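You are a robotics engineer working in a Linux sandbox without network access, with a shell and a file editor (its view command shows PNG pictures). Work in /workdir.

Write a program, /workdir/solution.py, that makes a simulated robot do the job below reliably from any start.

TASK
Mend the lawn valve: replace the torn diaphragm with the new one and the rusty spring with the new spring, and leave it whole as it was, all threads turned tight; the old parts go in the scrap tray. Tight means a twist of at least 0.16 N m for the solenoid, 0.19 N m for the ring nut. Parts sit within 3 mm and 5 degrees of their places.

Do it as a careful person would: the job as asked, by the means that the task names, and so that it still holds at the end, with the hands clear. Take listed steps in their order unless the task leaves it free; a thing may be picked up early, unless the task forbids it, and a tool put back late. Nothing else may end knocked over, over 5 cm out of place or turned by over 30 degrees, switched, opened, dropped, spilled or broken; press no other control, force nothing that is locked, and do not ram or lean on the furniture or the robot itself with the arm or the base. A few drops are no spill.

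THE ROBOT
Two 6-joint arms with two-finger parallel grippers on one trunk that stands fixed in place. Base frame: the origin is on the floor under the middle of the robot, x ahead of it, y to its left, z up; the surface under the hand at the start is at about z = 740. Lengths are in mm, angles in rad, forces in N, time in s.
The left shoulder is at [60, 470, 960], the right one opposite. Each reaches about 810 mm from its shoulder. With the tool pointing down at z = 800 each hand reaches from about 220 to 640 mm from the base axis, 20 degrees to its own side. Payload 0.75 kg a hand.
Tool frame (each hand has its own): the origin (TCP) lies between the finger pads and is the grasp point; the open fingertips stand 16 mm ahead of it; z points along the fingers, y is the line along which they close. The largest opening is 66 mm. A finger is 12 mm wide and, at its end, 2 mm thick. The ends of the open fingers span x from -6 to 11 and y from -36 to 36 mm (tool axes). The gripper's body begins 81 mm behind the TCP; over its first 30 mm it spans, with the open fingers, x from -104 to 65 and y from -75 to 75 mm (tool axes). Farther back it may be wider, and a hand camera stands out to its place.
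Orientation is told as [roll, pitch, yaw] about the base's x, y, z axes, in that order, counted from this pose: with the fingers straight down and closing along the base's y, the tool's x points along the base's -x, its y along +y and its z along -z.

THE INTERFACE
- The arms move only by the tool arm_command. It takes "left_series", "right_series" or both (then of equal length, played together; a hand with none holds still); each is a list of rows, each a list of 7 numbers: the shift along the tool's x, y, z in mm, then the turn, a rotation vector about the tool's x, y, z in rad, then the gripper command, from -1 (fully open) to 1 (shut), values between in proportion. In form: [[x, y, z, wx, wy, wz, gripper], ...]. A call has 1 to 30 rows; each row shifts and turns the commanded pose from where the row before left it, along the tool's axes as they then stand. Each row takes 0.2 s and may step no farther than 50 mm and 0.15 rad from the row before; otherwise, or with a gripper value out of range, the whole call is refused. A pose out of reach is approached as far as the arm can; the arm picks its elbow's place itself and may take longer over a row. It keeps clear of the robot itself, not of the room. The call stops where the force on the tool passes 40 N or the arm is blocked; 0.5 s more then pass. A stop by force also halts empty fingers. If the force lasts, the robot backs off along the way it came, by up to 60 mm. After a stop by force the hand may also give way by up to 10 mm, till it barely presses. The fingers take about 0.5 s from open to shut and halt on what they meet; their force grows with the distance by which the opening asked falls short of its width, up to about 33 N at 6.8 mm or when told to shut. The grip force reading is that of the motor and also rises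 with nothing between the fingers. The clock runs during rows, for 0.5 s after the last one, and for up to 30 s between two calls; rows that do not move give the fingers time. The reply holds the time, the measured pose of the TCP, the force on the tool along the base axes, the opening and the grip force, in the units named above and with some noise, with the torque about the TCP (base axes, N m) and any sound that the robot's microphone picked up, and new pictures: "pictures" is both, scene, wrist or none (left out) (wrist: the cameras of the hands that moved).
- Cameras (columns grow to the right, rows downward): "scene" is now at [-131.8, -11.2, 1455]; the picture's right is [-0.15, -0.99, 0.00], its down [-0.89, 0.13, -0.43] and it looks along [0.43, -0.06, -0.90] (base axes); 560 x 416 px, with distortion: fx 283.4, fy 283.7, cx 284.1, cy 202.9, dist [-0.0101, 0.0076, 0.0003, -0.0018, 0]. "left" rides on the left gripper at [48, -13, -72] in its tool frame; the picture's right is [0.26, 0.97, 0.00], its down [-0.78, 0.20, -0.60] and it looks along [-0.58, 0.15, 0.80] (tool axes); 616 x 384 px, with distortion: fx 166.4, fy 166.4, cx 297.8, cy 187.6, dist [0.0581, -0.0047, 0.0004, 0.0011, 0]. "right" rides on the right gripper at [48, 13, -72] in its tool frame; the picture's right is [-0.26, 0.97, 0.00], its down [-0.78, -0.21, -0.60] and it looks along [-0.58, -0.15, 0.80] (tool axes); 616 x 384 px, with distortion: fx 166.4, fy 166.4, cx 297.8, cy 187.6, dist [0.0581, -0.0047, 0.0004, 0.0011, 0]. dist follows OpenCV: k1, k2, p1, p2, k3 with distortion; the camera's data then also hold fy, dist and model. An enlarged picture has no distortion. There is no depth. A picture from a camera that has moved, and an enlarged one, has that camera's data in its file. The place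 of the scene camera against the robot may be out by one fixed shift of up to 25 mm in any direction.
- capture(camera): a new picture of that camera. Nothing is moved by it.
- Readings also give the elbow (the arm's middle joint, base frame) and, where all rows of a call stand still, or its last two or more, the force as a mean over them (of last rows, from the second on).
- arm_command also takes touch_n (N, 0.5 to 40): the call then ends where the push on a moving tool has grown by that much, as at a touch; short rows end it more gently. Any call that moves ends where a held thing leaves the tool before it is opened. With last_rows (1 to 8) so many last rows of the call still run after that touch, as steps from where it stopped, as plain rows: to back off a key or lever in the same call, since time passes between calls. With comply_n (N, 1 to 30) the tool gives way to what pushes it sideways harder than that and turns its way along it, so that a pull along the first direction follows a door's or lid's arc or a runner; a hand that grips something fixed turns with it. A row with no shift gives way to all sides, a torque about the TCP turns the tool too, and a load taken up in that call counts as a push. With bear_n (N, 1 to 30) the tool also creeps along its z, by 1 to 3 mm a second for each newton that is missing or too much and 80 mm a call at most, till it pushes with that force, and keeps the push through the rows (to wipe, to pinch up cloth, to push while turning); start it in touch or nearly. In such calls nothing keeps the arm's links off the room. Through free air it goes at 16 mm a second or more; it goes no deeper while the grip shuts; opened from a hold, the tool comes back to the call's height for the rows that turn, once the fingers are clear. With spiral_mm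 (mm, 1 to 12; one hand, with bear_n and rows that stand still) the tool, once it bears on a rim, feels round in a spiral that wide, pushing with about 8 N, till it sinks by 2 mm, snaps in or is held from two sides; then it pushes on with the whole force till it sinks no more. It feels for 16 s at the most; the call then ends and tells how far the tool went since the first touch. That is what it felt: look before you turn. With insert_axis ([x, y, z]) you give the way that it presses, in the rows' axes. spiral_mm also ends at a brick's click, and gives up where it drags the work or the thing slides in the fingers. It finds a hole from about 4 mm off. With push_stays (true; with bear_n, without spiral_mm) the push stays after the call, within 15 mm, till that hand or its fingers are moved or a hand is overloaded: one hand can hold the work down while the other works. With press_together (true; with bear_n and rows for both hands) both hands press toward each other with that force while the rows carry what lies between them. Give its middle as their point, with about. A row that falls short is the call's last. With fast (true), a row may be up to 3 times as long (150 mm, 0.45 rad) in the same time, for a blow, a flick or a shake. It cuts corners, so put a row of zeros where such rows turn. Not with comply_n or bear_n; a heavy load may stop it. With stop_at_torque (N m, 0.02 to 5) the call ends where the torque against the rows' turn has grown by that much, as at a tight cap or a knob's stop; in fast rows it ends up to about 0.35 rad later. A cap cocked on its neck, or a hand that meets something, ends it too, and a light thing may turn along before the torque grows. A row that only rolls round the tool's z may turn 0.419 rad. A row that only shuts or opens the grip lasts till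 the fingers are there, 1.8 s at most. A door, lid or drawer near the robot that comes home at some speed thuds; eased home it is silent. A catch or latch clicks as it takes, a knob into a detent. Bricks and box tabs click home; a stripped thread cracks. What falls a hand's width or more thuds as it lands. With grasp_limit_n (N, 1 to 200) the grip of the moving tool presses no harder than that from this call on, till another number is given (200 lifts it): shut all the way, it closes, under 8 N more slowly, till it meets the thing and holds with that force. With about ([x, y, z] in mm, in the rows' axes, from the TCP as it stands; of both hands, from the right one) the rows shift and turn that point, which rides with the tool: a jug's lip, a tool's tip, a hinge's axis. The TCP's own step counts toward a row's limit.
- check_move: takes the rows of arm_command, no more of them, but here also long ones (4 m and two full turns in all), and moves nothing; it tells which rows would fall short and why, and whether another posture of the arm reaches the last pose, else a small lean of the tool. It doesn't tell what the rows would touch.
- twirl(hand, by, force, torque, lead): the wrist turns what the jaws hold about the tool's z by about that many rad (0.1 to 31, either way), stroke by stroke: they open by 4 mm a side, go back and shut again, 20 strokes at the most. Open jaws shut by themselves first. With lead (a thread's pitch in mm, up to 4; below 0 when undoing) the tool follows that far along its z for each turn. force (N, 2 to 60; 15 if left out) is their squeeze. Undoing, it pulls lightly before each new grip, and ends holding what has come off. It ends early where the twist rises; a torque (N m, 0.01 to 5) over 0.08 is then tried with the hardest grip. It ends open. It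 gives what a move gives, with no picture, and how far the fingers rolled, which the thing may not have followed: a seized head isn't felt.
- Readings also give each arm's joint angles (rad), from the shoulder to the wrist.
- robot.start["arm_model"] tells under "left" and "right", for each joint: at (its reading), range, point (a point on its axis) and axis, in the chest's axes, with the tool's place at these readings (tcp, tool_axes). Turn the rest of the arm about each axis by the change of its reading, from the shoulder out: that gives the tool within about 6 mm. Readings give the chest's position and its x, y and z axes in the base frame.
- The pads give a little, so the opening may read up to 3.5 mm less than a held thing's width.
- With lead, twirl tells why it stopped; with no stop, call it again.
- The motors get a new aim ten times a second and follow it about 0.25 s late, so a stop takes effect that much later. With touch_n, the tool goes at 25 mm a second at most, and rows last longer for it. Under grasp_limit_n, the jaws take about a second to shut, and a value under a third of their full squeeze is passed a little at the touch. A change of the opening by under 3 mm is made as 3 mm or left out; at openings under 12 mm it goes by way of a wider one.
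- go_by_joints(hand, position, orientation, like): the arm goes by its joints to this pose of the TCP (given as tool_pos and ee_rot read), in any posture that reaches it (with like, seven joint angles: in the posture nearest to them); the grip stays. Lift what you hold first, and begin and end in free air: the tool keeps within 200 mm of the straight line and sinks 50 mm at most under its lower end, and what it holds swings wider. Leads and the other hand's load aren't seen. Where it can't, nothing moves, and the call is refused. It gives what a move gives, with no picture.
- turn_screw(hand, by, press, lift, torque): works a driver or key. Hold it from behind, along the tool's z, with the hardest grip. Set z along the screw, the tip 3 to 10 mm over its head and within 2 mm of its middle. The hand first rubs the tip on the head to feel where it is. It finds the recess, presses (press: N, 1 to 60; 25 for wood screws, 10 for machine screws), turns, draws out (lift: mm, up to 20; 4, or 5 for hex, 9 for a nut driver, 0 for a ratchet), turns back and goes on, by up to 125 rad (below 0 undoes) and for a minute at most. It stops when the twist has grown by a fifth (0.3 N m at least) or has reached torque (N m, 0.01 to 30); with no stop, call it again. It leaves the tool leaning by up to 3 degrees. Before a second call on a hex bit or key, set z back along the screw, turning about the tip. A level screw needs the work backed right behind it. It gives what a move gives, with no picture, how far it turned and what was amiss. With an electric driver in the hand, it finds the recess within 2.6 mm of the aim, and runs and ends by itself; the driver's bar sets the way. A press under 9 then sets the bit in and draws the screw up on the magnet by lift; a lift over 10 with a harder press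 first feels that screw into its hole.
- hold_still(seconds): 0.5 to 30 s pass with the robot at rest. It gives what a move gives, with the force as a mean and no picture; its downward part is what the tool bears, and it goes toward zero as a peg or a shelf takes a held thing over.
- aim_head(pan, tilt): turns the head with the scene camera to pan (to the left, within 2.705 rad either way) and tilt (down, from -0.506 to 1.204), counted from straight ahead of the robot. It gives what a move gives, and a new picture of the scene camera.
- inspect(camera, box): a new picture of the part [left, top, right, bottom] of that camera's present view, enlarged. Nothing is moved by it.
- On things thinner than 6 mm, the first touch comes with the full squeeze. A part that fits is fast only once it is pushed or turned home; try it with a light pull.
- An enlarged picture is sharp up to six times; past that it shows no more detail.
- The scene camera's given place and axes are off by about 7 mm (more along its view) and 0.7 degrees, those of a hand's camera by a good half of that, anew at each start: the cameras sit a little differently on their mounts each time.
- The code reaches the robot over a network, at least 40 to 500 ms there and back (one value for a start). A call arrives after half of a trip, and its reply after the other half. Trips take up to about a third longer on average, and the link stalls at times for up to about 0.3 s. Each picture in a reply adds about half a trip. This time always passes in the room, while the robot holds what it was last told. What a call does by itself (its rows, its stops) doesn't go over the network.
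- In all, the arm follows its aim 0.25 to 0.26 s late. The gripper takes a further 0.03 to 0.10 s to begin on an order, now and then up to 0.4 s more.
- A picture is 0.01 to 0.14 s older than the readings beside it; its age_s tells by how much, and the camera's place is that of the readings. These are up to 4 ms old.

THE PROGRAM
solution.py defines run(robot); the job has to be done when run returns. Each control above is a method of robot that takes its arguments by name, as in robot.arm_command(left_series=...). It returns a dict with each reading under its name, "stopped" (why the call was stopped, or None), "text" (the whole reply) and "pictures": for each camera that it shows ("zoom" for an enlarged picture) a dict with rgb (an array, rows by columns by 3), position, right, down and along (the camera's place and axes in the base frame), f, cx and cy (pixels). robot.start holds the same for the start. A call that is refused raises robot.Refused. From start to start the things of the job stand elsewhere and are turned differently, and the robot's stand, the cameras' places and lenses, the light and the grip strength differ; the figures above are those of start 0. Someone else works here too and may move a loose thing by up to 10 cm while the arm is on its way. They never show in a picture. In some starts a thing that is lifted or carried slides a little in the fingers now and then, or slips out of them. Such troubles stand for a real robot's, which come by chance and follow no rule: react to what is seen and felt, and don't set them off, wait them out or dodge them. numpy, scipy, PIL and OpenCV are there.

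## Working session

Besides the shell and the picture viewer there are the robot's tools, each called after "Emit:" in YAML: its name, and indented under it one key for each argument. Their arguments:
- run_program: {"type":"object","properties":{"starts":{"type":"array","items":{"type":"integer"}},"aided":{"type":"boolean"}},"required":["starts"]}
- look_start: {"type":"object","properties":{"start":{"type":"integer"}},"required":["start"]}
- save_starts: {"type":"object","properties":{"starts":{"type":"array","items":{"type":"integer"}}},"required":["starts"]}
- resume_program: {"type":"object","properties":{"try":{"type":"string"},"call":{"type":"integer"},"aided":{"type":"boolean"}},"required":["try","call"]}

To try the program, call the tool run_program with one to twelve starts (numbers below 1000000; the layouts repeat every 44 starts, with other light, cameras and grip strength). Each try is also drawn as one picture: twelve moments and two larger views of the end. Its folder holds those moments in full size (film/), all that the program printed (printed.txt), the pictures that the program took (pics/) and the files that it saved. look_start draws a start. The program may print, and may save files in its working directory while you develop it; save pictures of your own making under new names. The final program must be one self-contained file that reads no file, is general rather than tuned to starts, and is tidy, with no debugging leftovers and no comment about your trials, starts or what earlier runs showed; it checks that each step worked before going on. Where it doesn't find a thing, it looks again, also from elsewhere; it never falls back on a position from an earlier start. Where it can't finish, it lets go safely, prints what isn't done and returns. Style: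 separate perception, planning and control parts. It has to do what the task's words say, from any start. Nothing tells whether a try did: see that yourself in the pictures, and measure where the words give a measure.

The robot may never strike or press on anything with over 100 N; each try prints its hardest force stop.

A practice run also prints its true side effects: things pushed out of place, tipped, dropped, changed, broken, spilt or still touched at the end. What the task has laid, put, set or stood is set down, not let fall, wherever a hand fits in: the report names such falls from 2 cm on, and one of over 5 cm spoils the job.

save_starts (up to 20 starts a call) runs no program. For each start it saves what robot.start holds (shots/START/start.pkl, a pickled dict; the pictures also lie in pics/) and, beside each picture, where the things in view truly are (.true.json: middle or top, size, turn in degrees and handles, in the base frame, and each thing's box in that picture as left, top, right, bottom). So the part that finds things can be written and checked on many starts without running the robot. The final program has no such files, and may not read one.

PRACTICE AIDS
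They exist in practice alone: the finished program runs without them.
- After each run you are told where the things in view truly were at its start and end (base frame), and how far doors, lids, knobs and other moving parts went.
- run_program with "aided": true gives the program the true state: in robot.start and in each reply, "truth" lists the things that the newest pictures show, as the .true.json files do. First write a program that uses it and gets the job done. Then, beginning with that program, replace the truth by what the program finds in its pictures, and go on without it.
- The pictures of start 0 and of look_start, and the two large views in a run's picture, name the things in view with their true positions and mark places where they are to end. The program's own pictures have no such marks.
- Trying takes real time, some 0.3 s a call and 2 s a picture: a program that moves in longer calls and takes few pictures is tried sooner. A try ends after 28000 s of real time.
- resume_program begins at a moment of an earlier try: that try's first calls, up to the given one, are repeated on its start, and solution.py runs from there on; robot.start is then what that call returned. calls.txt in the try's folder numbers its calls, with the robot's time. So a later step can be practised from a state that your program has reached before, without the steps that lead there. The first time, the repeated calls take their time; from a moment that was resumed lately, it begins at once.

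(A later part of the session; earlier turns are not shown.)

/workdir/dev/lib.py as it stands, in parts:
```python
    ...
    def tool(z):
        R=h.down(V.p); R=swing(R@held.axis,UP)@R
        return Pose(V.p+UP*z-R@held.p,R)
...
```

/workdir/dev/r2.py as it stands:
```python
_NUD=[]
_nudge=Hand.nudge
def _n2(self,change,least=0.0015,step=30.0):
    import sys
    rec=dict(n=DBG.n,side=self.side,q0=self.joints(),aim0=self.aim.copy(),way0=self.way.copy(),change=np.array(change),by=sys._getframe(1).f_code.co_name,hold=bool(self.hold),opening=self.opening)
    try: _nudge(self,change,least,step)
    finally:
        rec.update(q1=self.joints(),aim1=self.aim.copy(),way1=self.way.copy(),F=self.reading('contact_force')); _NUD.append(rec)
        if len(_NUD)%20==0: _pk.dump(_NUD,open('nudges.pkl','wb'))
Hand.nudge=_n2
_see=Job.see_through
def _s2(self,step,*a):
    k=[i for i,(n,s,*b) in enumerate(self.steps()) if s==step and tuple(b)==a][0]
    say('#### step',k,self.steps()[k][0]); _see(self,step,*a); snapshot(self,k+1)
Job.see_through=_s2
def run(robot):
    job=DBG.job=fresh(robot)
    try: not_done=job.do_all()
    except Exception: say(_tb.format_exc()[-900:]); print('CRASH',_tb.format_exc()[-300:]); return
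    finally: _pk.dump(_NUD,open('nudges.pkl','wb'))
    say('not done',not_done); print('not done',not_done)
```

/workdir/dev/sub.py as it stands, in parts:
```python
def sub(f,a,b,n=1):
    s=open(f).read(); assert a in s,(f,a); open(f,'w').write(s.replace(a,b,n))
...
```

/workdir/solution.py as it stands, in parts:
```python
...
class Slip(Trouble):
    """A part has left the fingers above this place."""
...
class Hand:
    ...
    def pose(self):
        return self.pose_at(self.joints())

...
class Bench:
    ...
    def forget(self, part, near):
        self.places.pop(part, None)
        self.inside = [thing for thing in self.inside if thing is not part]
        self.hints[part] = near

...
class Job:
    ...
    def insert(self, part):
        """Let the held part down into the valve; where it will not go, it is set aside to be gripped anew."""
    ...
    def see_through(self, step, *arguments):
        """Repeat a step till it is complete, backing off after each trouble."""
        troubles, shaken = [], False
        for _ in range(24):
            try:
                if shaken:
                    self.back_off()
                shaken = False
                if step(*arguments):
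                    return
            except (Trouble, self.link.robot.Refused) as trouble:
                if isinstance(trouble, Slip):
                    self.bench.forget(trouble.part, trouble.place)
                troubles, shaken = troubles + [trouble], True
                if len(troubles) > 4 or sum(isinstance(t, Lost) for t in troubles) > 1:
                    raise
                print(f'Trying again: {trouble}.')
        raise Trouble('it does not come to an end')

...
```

```bash
cd /workdir && cat src/e_control.py
```

```text
# ======================================================================== control: one arm with its hand and camera

DECK_EDGE = 185.0
DECK = block([-400, -720, 0], [DECK_EDGE, 720, 830])     # the robot's own body
PAD = np.array([2.0, 0.0, 11.0])                         # the point of the tool that a grip is centred on
Hold = namedtuple('Hold', 'part pose')             # a part in the fingers, with its pose in the tool's axes


class Trouble(Exception):
    """A step did not work."""


class Lost(Trouble):
    """A part cannot be found anywhere."""


class Slip(Trouble):
    """A part has left the fingers above this place."""

    def __init__(self, part, place):
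        super().__init__(f'the {part.name} slipped out of the fingers')
        self.part, self.place = part, place


class Chain:
    """Kinematics of one arm as its motors read it: waist, shoulder, elbow, forearm, wrist pitch, wrist roll.

    The arms are mirror images; sense makes their joints count alike."""
    JOINTS = [0, 1, 3, 4, 5, 6]

    def __init__(self, model, chest):
        mirror = np.sign(model['axis'][0][2])
        self.sense = np.array([mirror, 1, 1, mirror, 1, -mirror])
        self.zero = self.angles(model['at'])
        self.limits = np.sort(np.array(model['range'])[self.JOINTS] * self.sense[:, None])
        self.points = chest.at(np.array(model['point'])[self.JOINTS])
        self.axes = unit(np.array(model['axis'])[self.JOINTS] * self.sense[:, None]) @ chest.R.T
        u, _, v = np.linalg.svd(np.array(model['tool_axes']).T)
        self.tool = chest @ Pose(model['tcp'], u @ v)
        self.shoulder = self.points[1]
        self.span = norm(self.points[2] - self.shoulder) + norm(self.points[4] - self.points[2])
        self.hand = norm(self.tool.p - self.points[4])

    def angles(self, readings):
        return np.array(readings)[self.JOINTS] * self.sense

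    def forward(self, q):
        """The tool's pose and the joints' axes and points."""
        link, axes, points = Pose(np.zeros(3)), [], []
        for axis, point, rotation in zip(self.axes, self.points, turn(self.axes * (q - self.zero)[:, None])):
            axes.append(link.R @ axis)
            points.append(link.at(point))
            link = link @ Pose(point - rotation @ point, rotation)
        return link @ self.tool, np.array(axes), np.array(points)

    def jacobian(self, q):
        tool, axes, points = self.forward(q)
        return np.hstack([np.cross(axes, tool.p - points), axes]).T

    def solve(self, goal, q, pose_at=None):
        """The joint angles near q that bring the tool (or what pose_at makes of the angles) to the goal."""
        scale = np.array([1, 1, 1, 200, 200, 200.0])
        for _ in range(50):
            pose = pose_at(q) if pose_at else self.forward(q)[0]
            miss = np.r_[goal.p - pose.p, turn_vector(goal.R @ pose.R.T)] * scale
            slope = self.jacobian(q) * scale[:, None]
            step = np.linalg.solve(slope.T @ slope + 4 * np.eye(6), slope.T @ miss)
            q = q + step * min(1.0, 0.3 / max(np.abs(step).max(), 1e-9))
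            q[2] = max(q[2], 0.22)
            if np.abs(step).max() < 2e-5:
                break
        return q


class Link:
    """The robot, with its latest readings."""

    def __init__(self, robot):
        self.robot, self.readings = robot, robot.start

    def call(self, name, **arguments):
        reply = getattr(self.robot, name)(**arguments)
        if 'left_tool_pos' in reply:
            self.readings = reply
        return reply


class Head:
    """The scene camera; shift is the error of its place, and gains undo its colour cast."""

    def __init__(self, link):
        self.link, self.shift, self.gains = link, np.zeros(3), np.ones(3)
        self.picture = link.readings['pictures']['scene']

    def view_of(self, picture):
        view = View(picture, camera_pose(picture).shifted(self.shift), self.gains)
        view.blockers = [DECK]
        return view

    def aim(self, pan, tilt):
        self.picture = self.link.call('aim_head', pan=pan, tilt=tilt)['pictures']['scene']
        return self.view_of(self.picture)

    def look(self, points, margin=2):
        box = box_around(self.view_of(self.picture), points, margin)
        return self.view_of(self.link.call('inspect', camera='scene', box=box)['pictures']['zoom'])


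class Hand:
    """Poses given to and by a Hand are its readings, corrected by what its camera has seen."""
    # How far a joint's aim has to turn back before the joint follows, and how far it may lead the joint.
    SLACK = np.array([0.006, 0.022, 0.009, 0.005, 0.006, 0.009])
    LEAD = np.array([[-0.018, -0.06, -0.04, -0.03, -0.025, -0.025], [0.018, 0.022, 0.04, 0.03, 0.025, 0.025]])
    SPARE_REACH = 20.0     # nearer than this to its full stretch the arm cannot be steered finely
    ROLL_END = 2.75        # of the wrist's strokes

    def __init__(self, link, side):
        self.link, self.side = link, side
        start = link.readings
        self.chain = Chain(start['arm_model'][side], Pose(start['chest position'], np.array(start['chest axes']).T))
        self.raw_camera = start['pictures'][side]
        s = 1 if side == 'left' else -1
        self.nominal_mount = camera_pose({
            'position': [48.3, -12.8 * s, -72.4], 'right': [0.256 * s, 0.9667, 0],
            'down': [-0.7757, 0.2055 * s, -0.5968], 'along': [-0.5768, 0.1528 * s, 0.8024]})
        self.mount = self.nominal_mount
        self.camera_bias = self.read().p - (camera_pose(self.raw_camera) @ self.mount.inverse()).p
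        self.twist = np.zeros(2)       # error of the read orientation about the forearm and the wrist's pitch axis
        self.shift = np.zeros(3)       # error of the read place
        self.gains = np.ones(3)        # these undo the camera's colour cast
        self.opening = OPEN
        self.hold = None
        self.resync()

    # ---- state

    def reading(self, name):
        return self.link.readings[f'{self.side}_{name}']

    def read(self):
        return Pose(self.reading('tool_pos'), Rotation.from_euler('xyz', self.reading('ee_rot')).as_matrix() @ TOOL_DOWN)

    @property
    def width(self):
        return float(self.reading('gripper_width'))

    @property
    def pressed(self):
        """Whether something bears the tool up with more than the joints' friction would show."""
        return self.reading('contact_force')[2] > 19

    def joints(self, read=None):
        return self.chain.solve(read or self.read(), self.chain.angles(self.reading('joint angles')))

    def pose_at(self, q):
        tool, axes, _ = self.chain.forward(q)
        return Pose(tool.p + self.shift, turn(self.twist @ axes[3:5]) @ tool.R)

    def pose(self):
        return self.pose_at(self.joints())

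    def resync(self):
        """Start afresh from where the arm is, after the robot has set its aim by itself."""
        self.aim, self.way = self.joints(), np.zeros(6)

    def rebase(self):
        """In free air, tell the robot the aim outright, since the sum of the rows drifts away from it."""
        self.resync()
        pose, like = self.chain.forward(self.aim)[0], np.zeros(7)
        like[Chain.JOINTS] = self.aim * self.chain.sense
        try:
            self.link.call('go_by_joints', hand=self.side, position=pose.p.tolist(), like=like.tolist(),
                           orientation=Rotation.from_matrix(pose.R @ TOOL_DOWN).as_euler('xyz').tolist())
        except self.link.robot.Refused:
            pass

    def level_by(self, axis):
        """Correct the read orientation so that a direction, seen in a thing that stands upright, points up."""
        axes = self.chain.forward(self.joints())[1][3:5]
        self.twist = self.twist + np.linalg.solve(axes[:, :2].T, turn_vector(swing(axis, UP))[:2])

    # ---- reach

    @property
    def shoulder(self):
        return self.chain.shoulder + self.shift

    def bearing(self, place):
        return float(np.arctan2(*(np.asarray(place) - self.shoulder)[1::-1]))

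    def down(self, place, roll=0.0):
        """The tool pointing down at a place, the camera toward the shoulder unless rolled."""
        return Pose(place, pointing_down(self.bearing(place) + roll))

    def spare_reach(self, pose):
        outward = heading(self.bearing(pose.p))
        error = turn(self.twist @ [outward, np.cross(UP, outward)])
        return self.chain.span - norm(pose.p - self.chain.hand * error.T @ pose.axis - self.shoulder) - self.SPARE_REACH

    def within_reach(self, pose, point=PAD):
        """The pose, leaned outward about a point of the tool as little as the arm's length demands."""
        pivot, across = pose.at(point), np.cross(heading(self.bearing(pose.p)), UP)
        for lean in np.arange(0, 1.0, 0.005):
            rotation = turn(across * lean)
            leaned = Pose(pivot + rotation @ (pose.p - pivot), rotation @ pose.R)
            if self.spare_reach(leaned) > 0:
                return leaned
        raise Trouble(f'the {self.side} hand cannot reach {np.round(pose.p)}')

    def joints_for(self, pose):
        q = self.joints()
        q[0] += wrap(self.bearing(pose.p) - self.bearing(self.pose_at(q).p))
        q = self.chain.solve(pose, q, self.pose_at)
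        q[5] = wrap(q[5])
        return np.clip(q, self.chain.limits[:, 0] + 0.02, self.chain.limits[:, 1] - 0.02)

    def can_take(self, *poses):
        """Whether the arm gets through these poses in an easy posture, clear of the robot's own body."""
        rows, last = [], self.aim
        for pose in map(self.within_reach, poses):
            q = self.joints_for(pose)
            if norm(self.pose_at(q).p - pose.p) > 2 or abs(q[3]) > 1.4 or q[4] < 0.2 or abs(q[5]) > self.ROLL_END + 0.2:
                return False
            rows, last = rows + self.rows_between(last, q, 150, 0.9), q
        return 'every row is in reach' in self.link.call('check_move', **{f'{self.side}_series': rows[:30]})

    # ---- moving

    def send(self, rows, may_stop=False, give=55, **options):
        for first in range(0, len(rows), 30):
            stopped = self.link.call('arm_command', **{f'{self.side}_series': rows[first:first + 30]}, **options)['stopped']
            if first + 30 >= len(rows) and norm(self.chain.forward(self.aim)[0].p - self.read().p) > give:
                stopped = stopped or 'it fell short'
            if stopped:
                self.resync()
            if self.hold and self.width < self.hold.part.width - 5:
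                part, self.hold = self.hold.part, None
                raise Slip(part, self.pose().p)
            if stopped and not may_stop:
                raise Trouble(f'the {self.side} arm was stopped: {stopped}')
            if stopped:
                return False
        return True

    def row(self, shift=(0, 0, 0), rotation=(0, 0, 0)):
        return [float(v) for v in (*shift, *rotation, np.clip(1 - 2 * self.opening / OPEN, -1, 1))]

    def rows_between(self, first, second, step, turn_step):
        """Rows along the straight line between the poses at two sets of joint angles."""
        start, end = self.chain.forward(first)[0], self.chain.forward(second)[0]
        turned = max(norm(turn_vector(start.R.T @ end.R)), 1.2 * abs(second[5] - first[5]), np.abs(second - first).max())
        count = int(max(norm(end.p - start.p) / step, turned / turn_step)) + 1
        rows, last = [], start
        for part in np.arange(1, count + 1) / count:
            pose = Pose(start.p + part * (end.p - start.p), self.chain.forward(first + part * (second - first))[0].R)
            rows.append(self.row(last.local(pose.p), turn_vector(last.R.T @ pose.R)))
            last = pose
        return rows

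    def rows_to(self, aim, step=30.0):
        rows, self.aim = self.rows_between(self.aim, aim, step, min(0.12, step / 150)), aim
        return rows

    def nudge(self, change, least=0.0015, step=30.0):
        """Turn the joints by so much from where they are, taking up each one's slack."""
        q, moving = self.joints(), np.abs(change) > least
        way = np.where(moving, np.sign(change), self.way)
        aim = q + np.clip(self.aim - q + (way - self.way) * self.SLACK / 2, *self.LEAD) + change * moving
        aim[2] = max(aim[2], 0.26)
        self.way = way
        self.send(self.rows_to(aim, step))

    def move(self, pose, step=30.0):
        self.nudge(self.joints_for(self.within_reach(pose)) - self.joints(), step=step)

    def roll(self, by, rate=0.4, **options):
        """Turn the tool about its own z, with the last joint alone."""
        count = int(abs(by) / rate) + 1
        self.aim = self.aim - [0, 0, 0, 0, 0, by]
        return self.send([self.row(rotation=(0, 0, by / count))] * count, **options)

    def roll_to(self, angle):
        self.roll(self.aim[5] - angle)

    def screw_home(self, torque, step, end=-ROLL_END):
        """Turn what the fingers grip slowly till it is this tight or the wrist is at the end; tells whether it is tight."""
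        while True:
            for _ in range(8):
                self.roll(step)
                if -self.pose().axis @ self.reading('moment') > torque:
                    return True
            if self.aim[5] < end + 0.05:
                return False
            self.roll(min(1.45, self.aim[5] - end), 0.05, may_stop=True, stop_at_torque=0.15)

    def trim(self, miss, point):
        """Shift a point of the tool a little on the level with the wrist, whose joints stick least."""
        q = self.joints()
        _, axes, points = self.chain.forward(q)
        slope = np.cross(axes[3:5], self.pose_at(q).at(point) - self.shift - points[3:5])[:, :2].T
        self.nudge(np.r_[0, 0, 0, np.linalg.solve(slope, miss[:2]), 0], 0.0012, 10)

    def settle(self, pose, across=0.7, along=1.5, point=PAD):
        """Bring a point of the tool to where it is in this pose, within these bounds on the level and in height."""
        pose = self.within_reach(pose, point)
        goal, wanted = self.joints_for(pose), pose.at(point)
        for attempt in range(18):
            now, ease = self.pose(), max(1.0, attempt / 7)
            miss = (wanted - now.at(point)) / ease
            placed = abs(miss[2]) < along and angle_between(pose.axis, now.axis) < 0.025 * ease
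            if placed and norm(miss[:2]) < across:
                return
            if self.pressed:
                raise Trouble(f'something is in the way of the {self.side} hand')
            if placed and norm(miss[:2]) < 4:
                self.trim(miss * ease, point)
            else:
                self.nudge(goal - self.joints(), 0.003, 12)
        raise Trouble(f'the {self.side} hand did not get within {np.round(wanted - self.pose().at(point), 1)} mm of its place')

    def lower(self, pose, point, steer=0.0):
        """Let a point of the tool down in short steps to where it is in this pose, or till something bears it.

        The wrist keeps it finely over that place for the first steer mm. Returns how far above it the point has stayed."""
        wanted, start, owed = pose.at(point), self.pose().at(point)[2], 0.0
        free_lead = self.aim - self.joints()
        for _ in range(40):
            before = self.pose().at(point)
            if before[2] - wanted[2] < 0.7 or owed > 6.5 or self.pressed:
                break
            if start - before[2] < steer and owed < 3 and apart(before, wanted) > 0.9:
                self.trim(wanted - before, point)
            here, step = self.pose(), min(3.0, before[2] - wanted[2] + 1)
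            aside = (wanted - here.at(point)) * [1, 1, 0]
            aside = unit(aside) * np.clip(norm(aside) - 0.8, 0, 2.5)
            if owed < 1.5:
                free_lead = self.aim - self.joints()
            self.nudge(self.joints_for(self.within_reach(here.shifted(aside - UP * step), point)) - self.joints(), 0.0005, 10)
            owed = max(0.0, 0.8 * owed + step - (here.at(point) - self.pose().at(point))[2])
        if owed > 3 or self.pressed:
            self.send(self.rows_to(self.joints() + free_lead, 10))
        return self.pose().at(point)[2] - wanted[2]

    def draw(self, by, point):
        """Slide what the fingers grip along the bench, however far the soft arm gives before it follows; then slacken."""
        start, lead = self.pose(), self.aim - self.joints()
        for pulled in np.arange(5, norm(by) + 70, 5):
            if (self.pose().at(point) - start.at(point)) @ unit(by) > norm(by) - 3:
                break
            self.send(self.rows_to(self.joints_for(start.shifted(unit(by) * pulled)) + lead, 10), give=90)
        moved = start.shifted((self.pose().at(point) - start.at(point)) * [1, 1, 0])
        self.send(self.rows_to(self.joints_for(moved) + lead, 10))

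    def grip(self, opening, force=None):
        """Move the fingers, with each joint's aim taken back to the middle of its slack, where it does not creep."""
        aim, self.way = self.aim - self.way * self.SLACK / 2, np.zeros(6)
        rows = self.rows_to(aim)
        self.opening = opening
        self.send(rows + [self.row()] * 2, **({'grasp_limit_n': force} if force else {}))
        return self.width

    # ---- seeing

    def look(self, points=None, margin=2):
        """A picture from the hand's camera: all it sees, or an enlargement of the part that holds these points."""
        if points is None:
            picture = self.link.call('capture', camera=self.side)['pictures'][self.side]
        else:
            box = box_around(View(self.raw_camera, self.pose() @ self.mount), points, margin)
            picture = self.link.call('inspect', camera=self.side, box=box)['pictures']['zoom']
        view = View(picture, gains=self.gains)
        view.joints = self.joints((view.camera @ self.nominal_mount.inverse()).shifted(self.camera_bias))
        return self.place_view(view)

    def look_about(self):
        for angle in (0, 2.1, -2.1):
            self.roll_to(angle)
            yield self.look()

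    def place_view(self, view):
        """Set where one of its pictures was taken from, by all that the hand knows of its errors now."""
        view.tool = self.pose_at(view.joints)
        view.camera = view.tool @ self.mount
        view.blockers = [hull.placed(view.tool) for hull in finger_hulls(self.width)] + [DECK]
        return view

    def calibrate(self):
        """Find how the camera sits on its mount from where it sees the fingertips."""
        view = self.look(self.pose().at(finger_shape(self.width)(None).points), margin=18)
        view.blockers = []
        found = fit_fingers(view, view.tool, self.width)
        if found.share > 0.85:
            self.mount = found.pose.inverse() @ view.camera
        return found.share > 0.85

    def sight_in(self, seen, true):
        """Turn the camera about the fingertips so that what it saw at one point of the tool's axes lies at another."""
        tips = UP * FINGER_END
        rotation = swing(seen - tips, true - tips)
        self.mount = Pose(tips - rotation @ tips, rotation) @ self.mount


def box_around(view, points, margin):
    """The part of a picture that holds the points, no smaller than what can be enlarged sharply."""
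    pixels = view.project(points).reshape(-1, 2).clip(0, view.size - 1)
    low, high = pixels.min(0) - margin, pixels.max(0) + margin
    half = np.minimum(np.maximum((high - low) / 2, view.size / 12), view.size / 2)
    middle = ((low + high) / 2).clip(half, view.size - half)
    return [int(round(v)) for v in (*(middle - half), *(middle + half))]
```

```bash
cd /workdir && cat dev/sub.py | head -30 && grep -n "Slip\|facing" src/*.py dev/dbg.py dev/r2.py && grep -h "slipped" runs/04[3-9]_*/log.txt runs/05*/log.txt runs/049*/printed.txt 2>/dev/null | cut -c1-140; grep -l "slipped" runs/*/log.txt runs/049*/printed.txt
```

```text
def sub(f,a,b,n=1):
    s=open(f).read(); assert a in s,(f,a); open(f,'w').write(s.replace(a,b,n))
def between(f,a,b,new):
    s=open(f).read(); i=s.index(a); j=s.index(b,i) if b else len(s); open(f,'w').write(s[:i]+new+s[j:])
A,B,C,D,E,F,G=['/workdir/src/'+n for n in ('a_geometry.py','b_fit.py','c_shapes.py','d_find.py','e_control.py','f_plan.py','g_job.py')]
DBGF='/workdir/dev/dbg.py'
src/e_control.py:19:class Slip(Trouble):
src/e_control.py:240:                raise Slip(part, self.pose().p)
src/f_plan.py:23:        self.facing = {}      # the tool's yaw when it last let go of each part
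src/f_plan.py:146:                if part is BONNET:     # gripped as it was left, it goes back facing as it did
src/f_plan.py:147:                    cost += abs(wrap(tool.yaw - bench.facing.get(part, tool.yaw)))
src/g_job.py:442:        self.bench.places[part], self.bench.facing[part], hand.hold = hand.pose() @ held, hand.pose().yaw, None
src/g_job.py:629:                if isinstance(trouble, Slip):
[ 127  168]  TROUBLE in take_out the bonnet slipped out of the fingers
[ 480  748]  TROUBLE in pick the bonnet slipped out of the fingers
[ 138  208]  TROUBLE in take_out the bonnet slipped out of the fingers
runs/039_start3/log.txt
runs/045_start68/log.txt
runs/046_start74/log.txt
runs/050_start211/log.txt
```

```bash
cd /workdir && for r in 039_start3 045_start68 046_start74; do echo == $r; grep -v plug runs/$r/log.txt | grep -B4 -A12 "slipped" | cut -c1-190; done; grep -n "left the tool" runs/*/log.txt | cut -c1-150
```

```text
== 039_start3
[ 182  285]  fit_part rusty spring 2 [421.   40.1 753.8] d [-1.5  2.1  0. ] tilt [-0.2  0.1] share 0.93 128 T[420, 35, 751] y-136.0 t0
[ 189  296]  gripped right [421.2  40.7 767.1] tilt [10.9 -2.9] w 19.0 10.0 F [2.6 3.7 0.1] M [-0.08, 0.09, 0.02] lag [  3 -20  24   6 -11   2] q6 0.43
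[ 190  298]  STOPPED arm_command stopped in row 4 (right hand): the held thing left the tool; the commanded pose is now the measured one
[ 190  298]  MOVED rusty spring [420.0, 36.0, 752.0] [417.0, 30.0, 751.0] last seen at 189
[ 190  298]  TROUBLE in pick the rusty spring slipped out of the fingers
[ 191  299] STOPPED arm_command stopped in row 1 (right hand): the held thing left the tool; the commanded pose is now the measured one
[ 193  302] > lookouts 
[ 197  305] fit_part rusty spring 1 [ 700.2 -297.7  761.5] d [ 0.2 14.3  7.7] tilt [ 70.6 -34.1] share 0.42 62 T[417, 30, 751] y-151.0 t0
[ 198  305] fit_part rusty spring 1 [ 771.6 -333.   760.9] d [13.6 -7.   7.1] tilt [ 70.5 -34.2] share 0.50 52 T[417, 30, 751] y-151.0 t0
[ 199  305] fit_part rusty spring 1 [654.5 201.9 749.3] d [-7.5 -0.1 -4.5] tilt [ 38.  -78.8] share 0.59 64 T[417, 30, 751] y-151.0 t0
[ 202  311] fit_part rusty spring 1 [417.3  29.6 758. ] d [-0.7 -2.4  4.2] tilt [0.1 0.5] share 1.00 64 T[417, 30, 751] y-151.0 t0
[ 202  311] > pick rusty spring right
[ 203  311]  grasp right (array([417.3,  29.4, 770.7]), 'tilt', array([10. , -5.2]), 'roll 0.1') cost 1.64 1 checks
[ 209  325]  fit_part rusty spring 2 [418.8  33.9 754. ] d [ 1.5  4.3 -4. ] tilt [-0.4 -0.1] share 0.93 128 T[417, 30, 751] y-151.0 t0
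[ 209  325] > pick rusty spring right
[ 210  325]  grasp right (array([418.7,  33.8, 766.7]), 'tilt', array([10.7, -3.1]), 'roll 0.4') cost 1.66 1 checks
[ 215  333]  fit_part rusty spring 2 [418.6  34.2 754.4] d [-0.2  0.3  0.4] tilt [-0.   0.1] share 0.91 128 T[417, 30, 751] y-151.0 t0
== 045_start68
[ 115  154]  plate [452.  127.6 740.7] d [-0.8 -0.7] yaw 96.8 share 1.00 94 T[450, 124, 775] y-79.0 t0
[ 117  155]  plate [452.7 128.5 740.7] d [0.7 0.9] yaw 96.8 share 1.00 91 T[450, 124, 775] y-79.0 t0
[ 124  164]  gripped left [454.9 129.  860.2] tilt [-0.2 -0.1] w 26.6 33.0 F [ 5.6 -6.2  0.8] M [0.13, 0.1, 0.0] lag [  1 -20 -12  -1   3   3] q6 0.83
[ 127  168]  STOPPED arm_command stopped in row 2 (left hand): the held thing left the tool; the commanded pose is now the measured one
[ 127  168]  TROUBLE in take_out the bonnet slipped out of the fingers
[ 129  171] > find_in_valve bonnet
[ 131  172]  plate [452.  128.2 740.7] d [-0.6 -0.3] yaw 96.8 share 1.00 93 T[450, 124, 775] y-79.0 t0
[ 134  174]  seated bonnet miss [-0.1  0.2  0.5] t0 share 0.93 229 look True T[450, 124, 823] y-78.0 t0 T[450, 124, 775] y-79.0 t0
[ 134  174] > take_out bonnet
[ 138  180]  plate [452.  127.7 740.7] d [-0.1 -0.5] yaw 96.8 share 1.00 93 T[450, 124, 775] y-79.0 t0
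[ 140  182]  plate [452.3 128.5 740.7] d [0.3 0.7] yaw 96.8 share 1.00 92 T[450, 124, 775] y-79.0 t0
[ 155  196]  settle took 10
[ 156  198]  gripped left [454.3 128.7 861.6] tilt [-0.2  0.2] w 26.6 33.2 F [ 0.3 -0.6  0.2] M [0.11, 0.06, -0.03] lag [ -1 -28  -9  -1  -2  -4] q6 0.85
[ 160  202]  fit_held bonnet pinch [ 0.3  0.2 14.4] d [-1.7  0.2  2.5] lean -0.0 was 0.2 share 0.97 102 w 26.6 T[448, 124, 892] y-78.0 t0
[ 160  202] places bonnet [[304, 184], [332, 524], [304, 84], [612, 556]]
[ 160  202] > set_down left  
[ 164  206]  fit_held bonnet pinch [ 0.2  0.1 14.5] d [-0.2 -0.1  0.1] lean -0.3 was -0.0 share 0.94 102 w 26.6 T[298, 176, 799] y-131.0 t1
== 046_start74
[ 467  728]  fit_part bonnet 2 [327.3 223.2 777.2] d [-1.8  0.6  0.4] tilt [ 0.1 -0.1] share 0.90 229 T[328, 226, 759] y43.0 t0
[ 478  744]  gripped left [330.  221.  796.5] tilt [ 0.  -0.1] w 26.6 33.3 F [ 2.9 -2.3  0.2] M [0.03, 0.17, 0.0] lag [ -1 -22  -2   0  -6   0] q6 0.04
[ 480  748]  STOPPED arm_command stopped in row 4 (left hand): the held thing left the tool; the commanded pose is now the measured one
[ 480  748]  SOUND heard: thud
[ 480  748]  TROUBLE in pick the bonnet slipped out of the fingers
[ 482  752] > lookouts 
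[ 487  755] fit_part bonnet 1 [320.  235.7 777.3] d [ 4.  -2.3  0.6] tilt [0.3 0.1] share 1.00 115 T[322, 239, 759] y33.0 t0
[ 487  755] > pick bonnet left
[ 488  755]  grasp left (array([321.4, 234.1, 796.8]), 'tilt', array([0.3, 0.1]), 'roll -0.1') cost 0.09 1 checks
[ 493  766]  fit_part bonnet 2 [320.5 236.2 777.4] d [0.5 0.5 0.1] tilt [ 0.1 -0.2] share 0.94 228 T[322, 239, 759] y33.0 t0
[ 497  773]  gripped left [321.7 235.2 796.4] tilt [ 0.1 -0.3] w 26.6 32.9 F [ 1.8 -1.7  2. ] M [0.19, 0.16, 0.04] lag [  0 -15  -8   0   2   6] q6 -0.12
[ 500  776]  fit_held bonnet pinch [ 0.1  0.1 12.8] d [-1.5  0.1  2.3] lean -0.9 was -0.0 share 0.98 102 w 26.5 T[319, 242, 893] y33.0 t1
[ 500  776] > insert bonnet
[ 502  781]  plate [487.2 121.2 740.3] d [0.  0.1] yaw 149.4 share 1.00 79 T[488, 124, 775] y-32.0 t0
[ 503  781]  fit_held bonnet pinch [ 0.   0.1 13.2] d [-0.   0.1  0.4] lean -1.3 was -0.9 share 0.89 102 w 26.5 T[487, 125, 890] y-38.0 t1
[ 505  784]  plate [487.2 121.2 740.3] d [-0.  0.] yaw 149.4 share 1.00 81 T[488, 124, 775] y-32.0 t0
[ 511  793]  lowered short 0.7 in 5 calls, off [0.2 0.2]
runs/022_start0/log.txt:37:[ 145  226]   STOPPED arm_command stopped in row 9 (left hand): the held thing left the tool; the commanded pose is now the
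runs/022_start0/log.txt:38:[ 145  226]   TROUBLE in unscrew_nut the left arm was stopped: stopped in row 9 (left hand): the held thing left the tool; 
runs/025_start0/log.txt:7:[  49  231] STOPPED arm_command stopped in row 2 (left hand): the held thing left the tool; the commanded pose is now the me
runs/029_start1/log.txt:49:[ 237  254]  STOPPED arm_command stopped in row 3 (left hand): the held thing left the tool; the commanded pose is now the 
runs/029_start1/log.txt:50:[ 237  254]  TROUBLE in unscrew_nut the left arm was stopped: stopped in row 3 (left hand): the held thing left the tool; t
runs/039_start3/log.txt:61:[ 190  298]  STOPPED arm_command stopped in row 4 (right hand): the held thing left the tool; the commanded pose is now the
runs/039_start3/log.txt:64:[ 191  299] STOPPED arm_command stopped in row 1 (right hand): the held thing left the tool; the commanded pose is now the 
runs/045_start68/log.txt:38:[ 127  168]  STOPPED arm_command stopped in row 2 (left hand): the held thing left the tool; the commanded pose is now the
runs/046_start74/log.txt:153:[ 480  748]  STOPPED arm_command stopped in row 4 (left hand): the held thing left the tool; the commanded pose is now th
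runs/050_start211/log.txt:41:[ 138  208]  STOPPED arm_command stopped in row 2 (right hand): the held thing left the tool; the commanded pose is now t
```

```bash
cd /workdir && python3 - <<'EOF'
import sys; sys.path.insert(0,'dev')
from sub import *
sub(E,'''    """A part has left the fingers above this place."""

    def __init__(self, part, place):
        super().__init__(f'the {part.name} slipped out of the fingers')
        self.part, self.place = part, place''','''    """A part has left the fingers with the tool in this pose."""

    def __init__(self, part, tool):
        super().__init__(f'the {part.name} slipped out of the fingers')
        self.part, self.tool = part, tool''')
sub(E,'raise Slip(part, self.pose().p)','raise Slip(part, self.pose())')
sub(G,'''                    self.bench.forget(trouble.part, trouble.place)
''','''                    self.bench.forget(trouble.part, trouble.tool.p)
                    self.bench.facing[trouble.part] = trouble.tool.yaw
''')
sub(F,"# the tool's yaw when it last let go of each part","# the tool's yaw when each part last left it")
EOF
grep -n "\.place\b" src/*.py dev/dbg.py dev/r2.py; python3 dev/unused.py; cat src/*.py > solution.py && python3 -c "import solution" && mkdir -p dev/src_051 && cp src/*.py dev/src_051/; head -40 solution.py
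```

```text
unused defs ['run']
unused stores ['_']
longest 131 lines 2091
"""Mend a lawn valve: swap its diaphragm and spring, close it tight, scrap the old parts."""
import copy
from collections import namedtuple
from contextlib import suppress
from functools import partial

import cv2
import numpy as np
from scipy.spatial.transform import Rotation

# ======================================================================== geometry
# Lengths are in mm, angles in rad.

UP = np.array([0.0, 0.0, 1.0])
TOOL_DOWN = np.diag([-1.0, 1.0, -1.0])


def turn(vector):
    return Rotation.from_rotvec(vector).as_matrix()


def turn_vector(matrix):
    return Rotation.from_matrix(matrix).as_rotvec()


def unit(v):
    v = np.asarray(v, float)
    return v / np.maximum(np.linalg.norm(v, axis=-1, keepdims=True), 1e-12)


def norm(v):
    return float(np.linalg.norm(v))


def angle_between(a, b):
    return float(np.arccos(np.clip(unit(a) @ unit(b), -1, 1)))


def swing(a, b):
    """The smallest rotation that takes direction a to direction b."""
```

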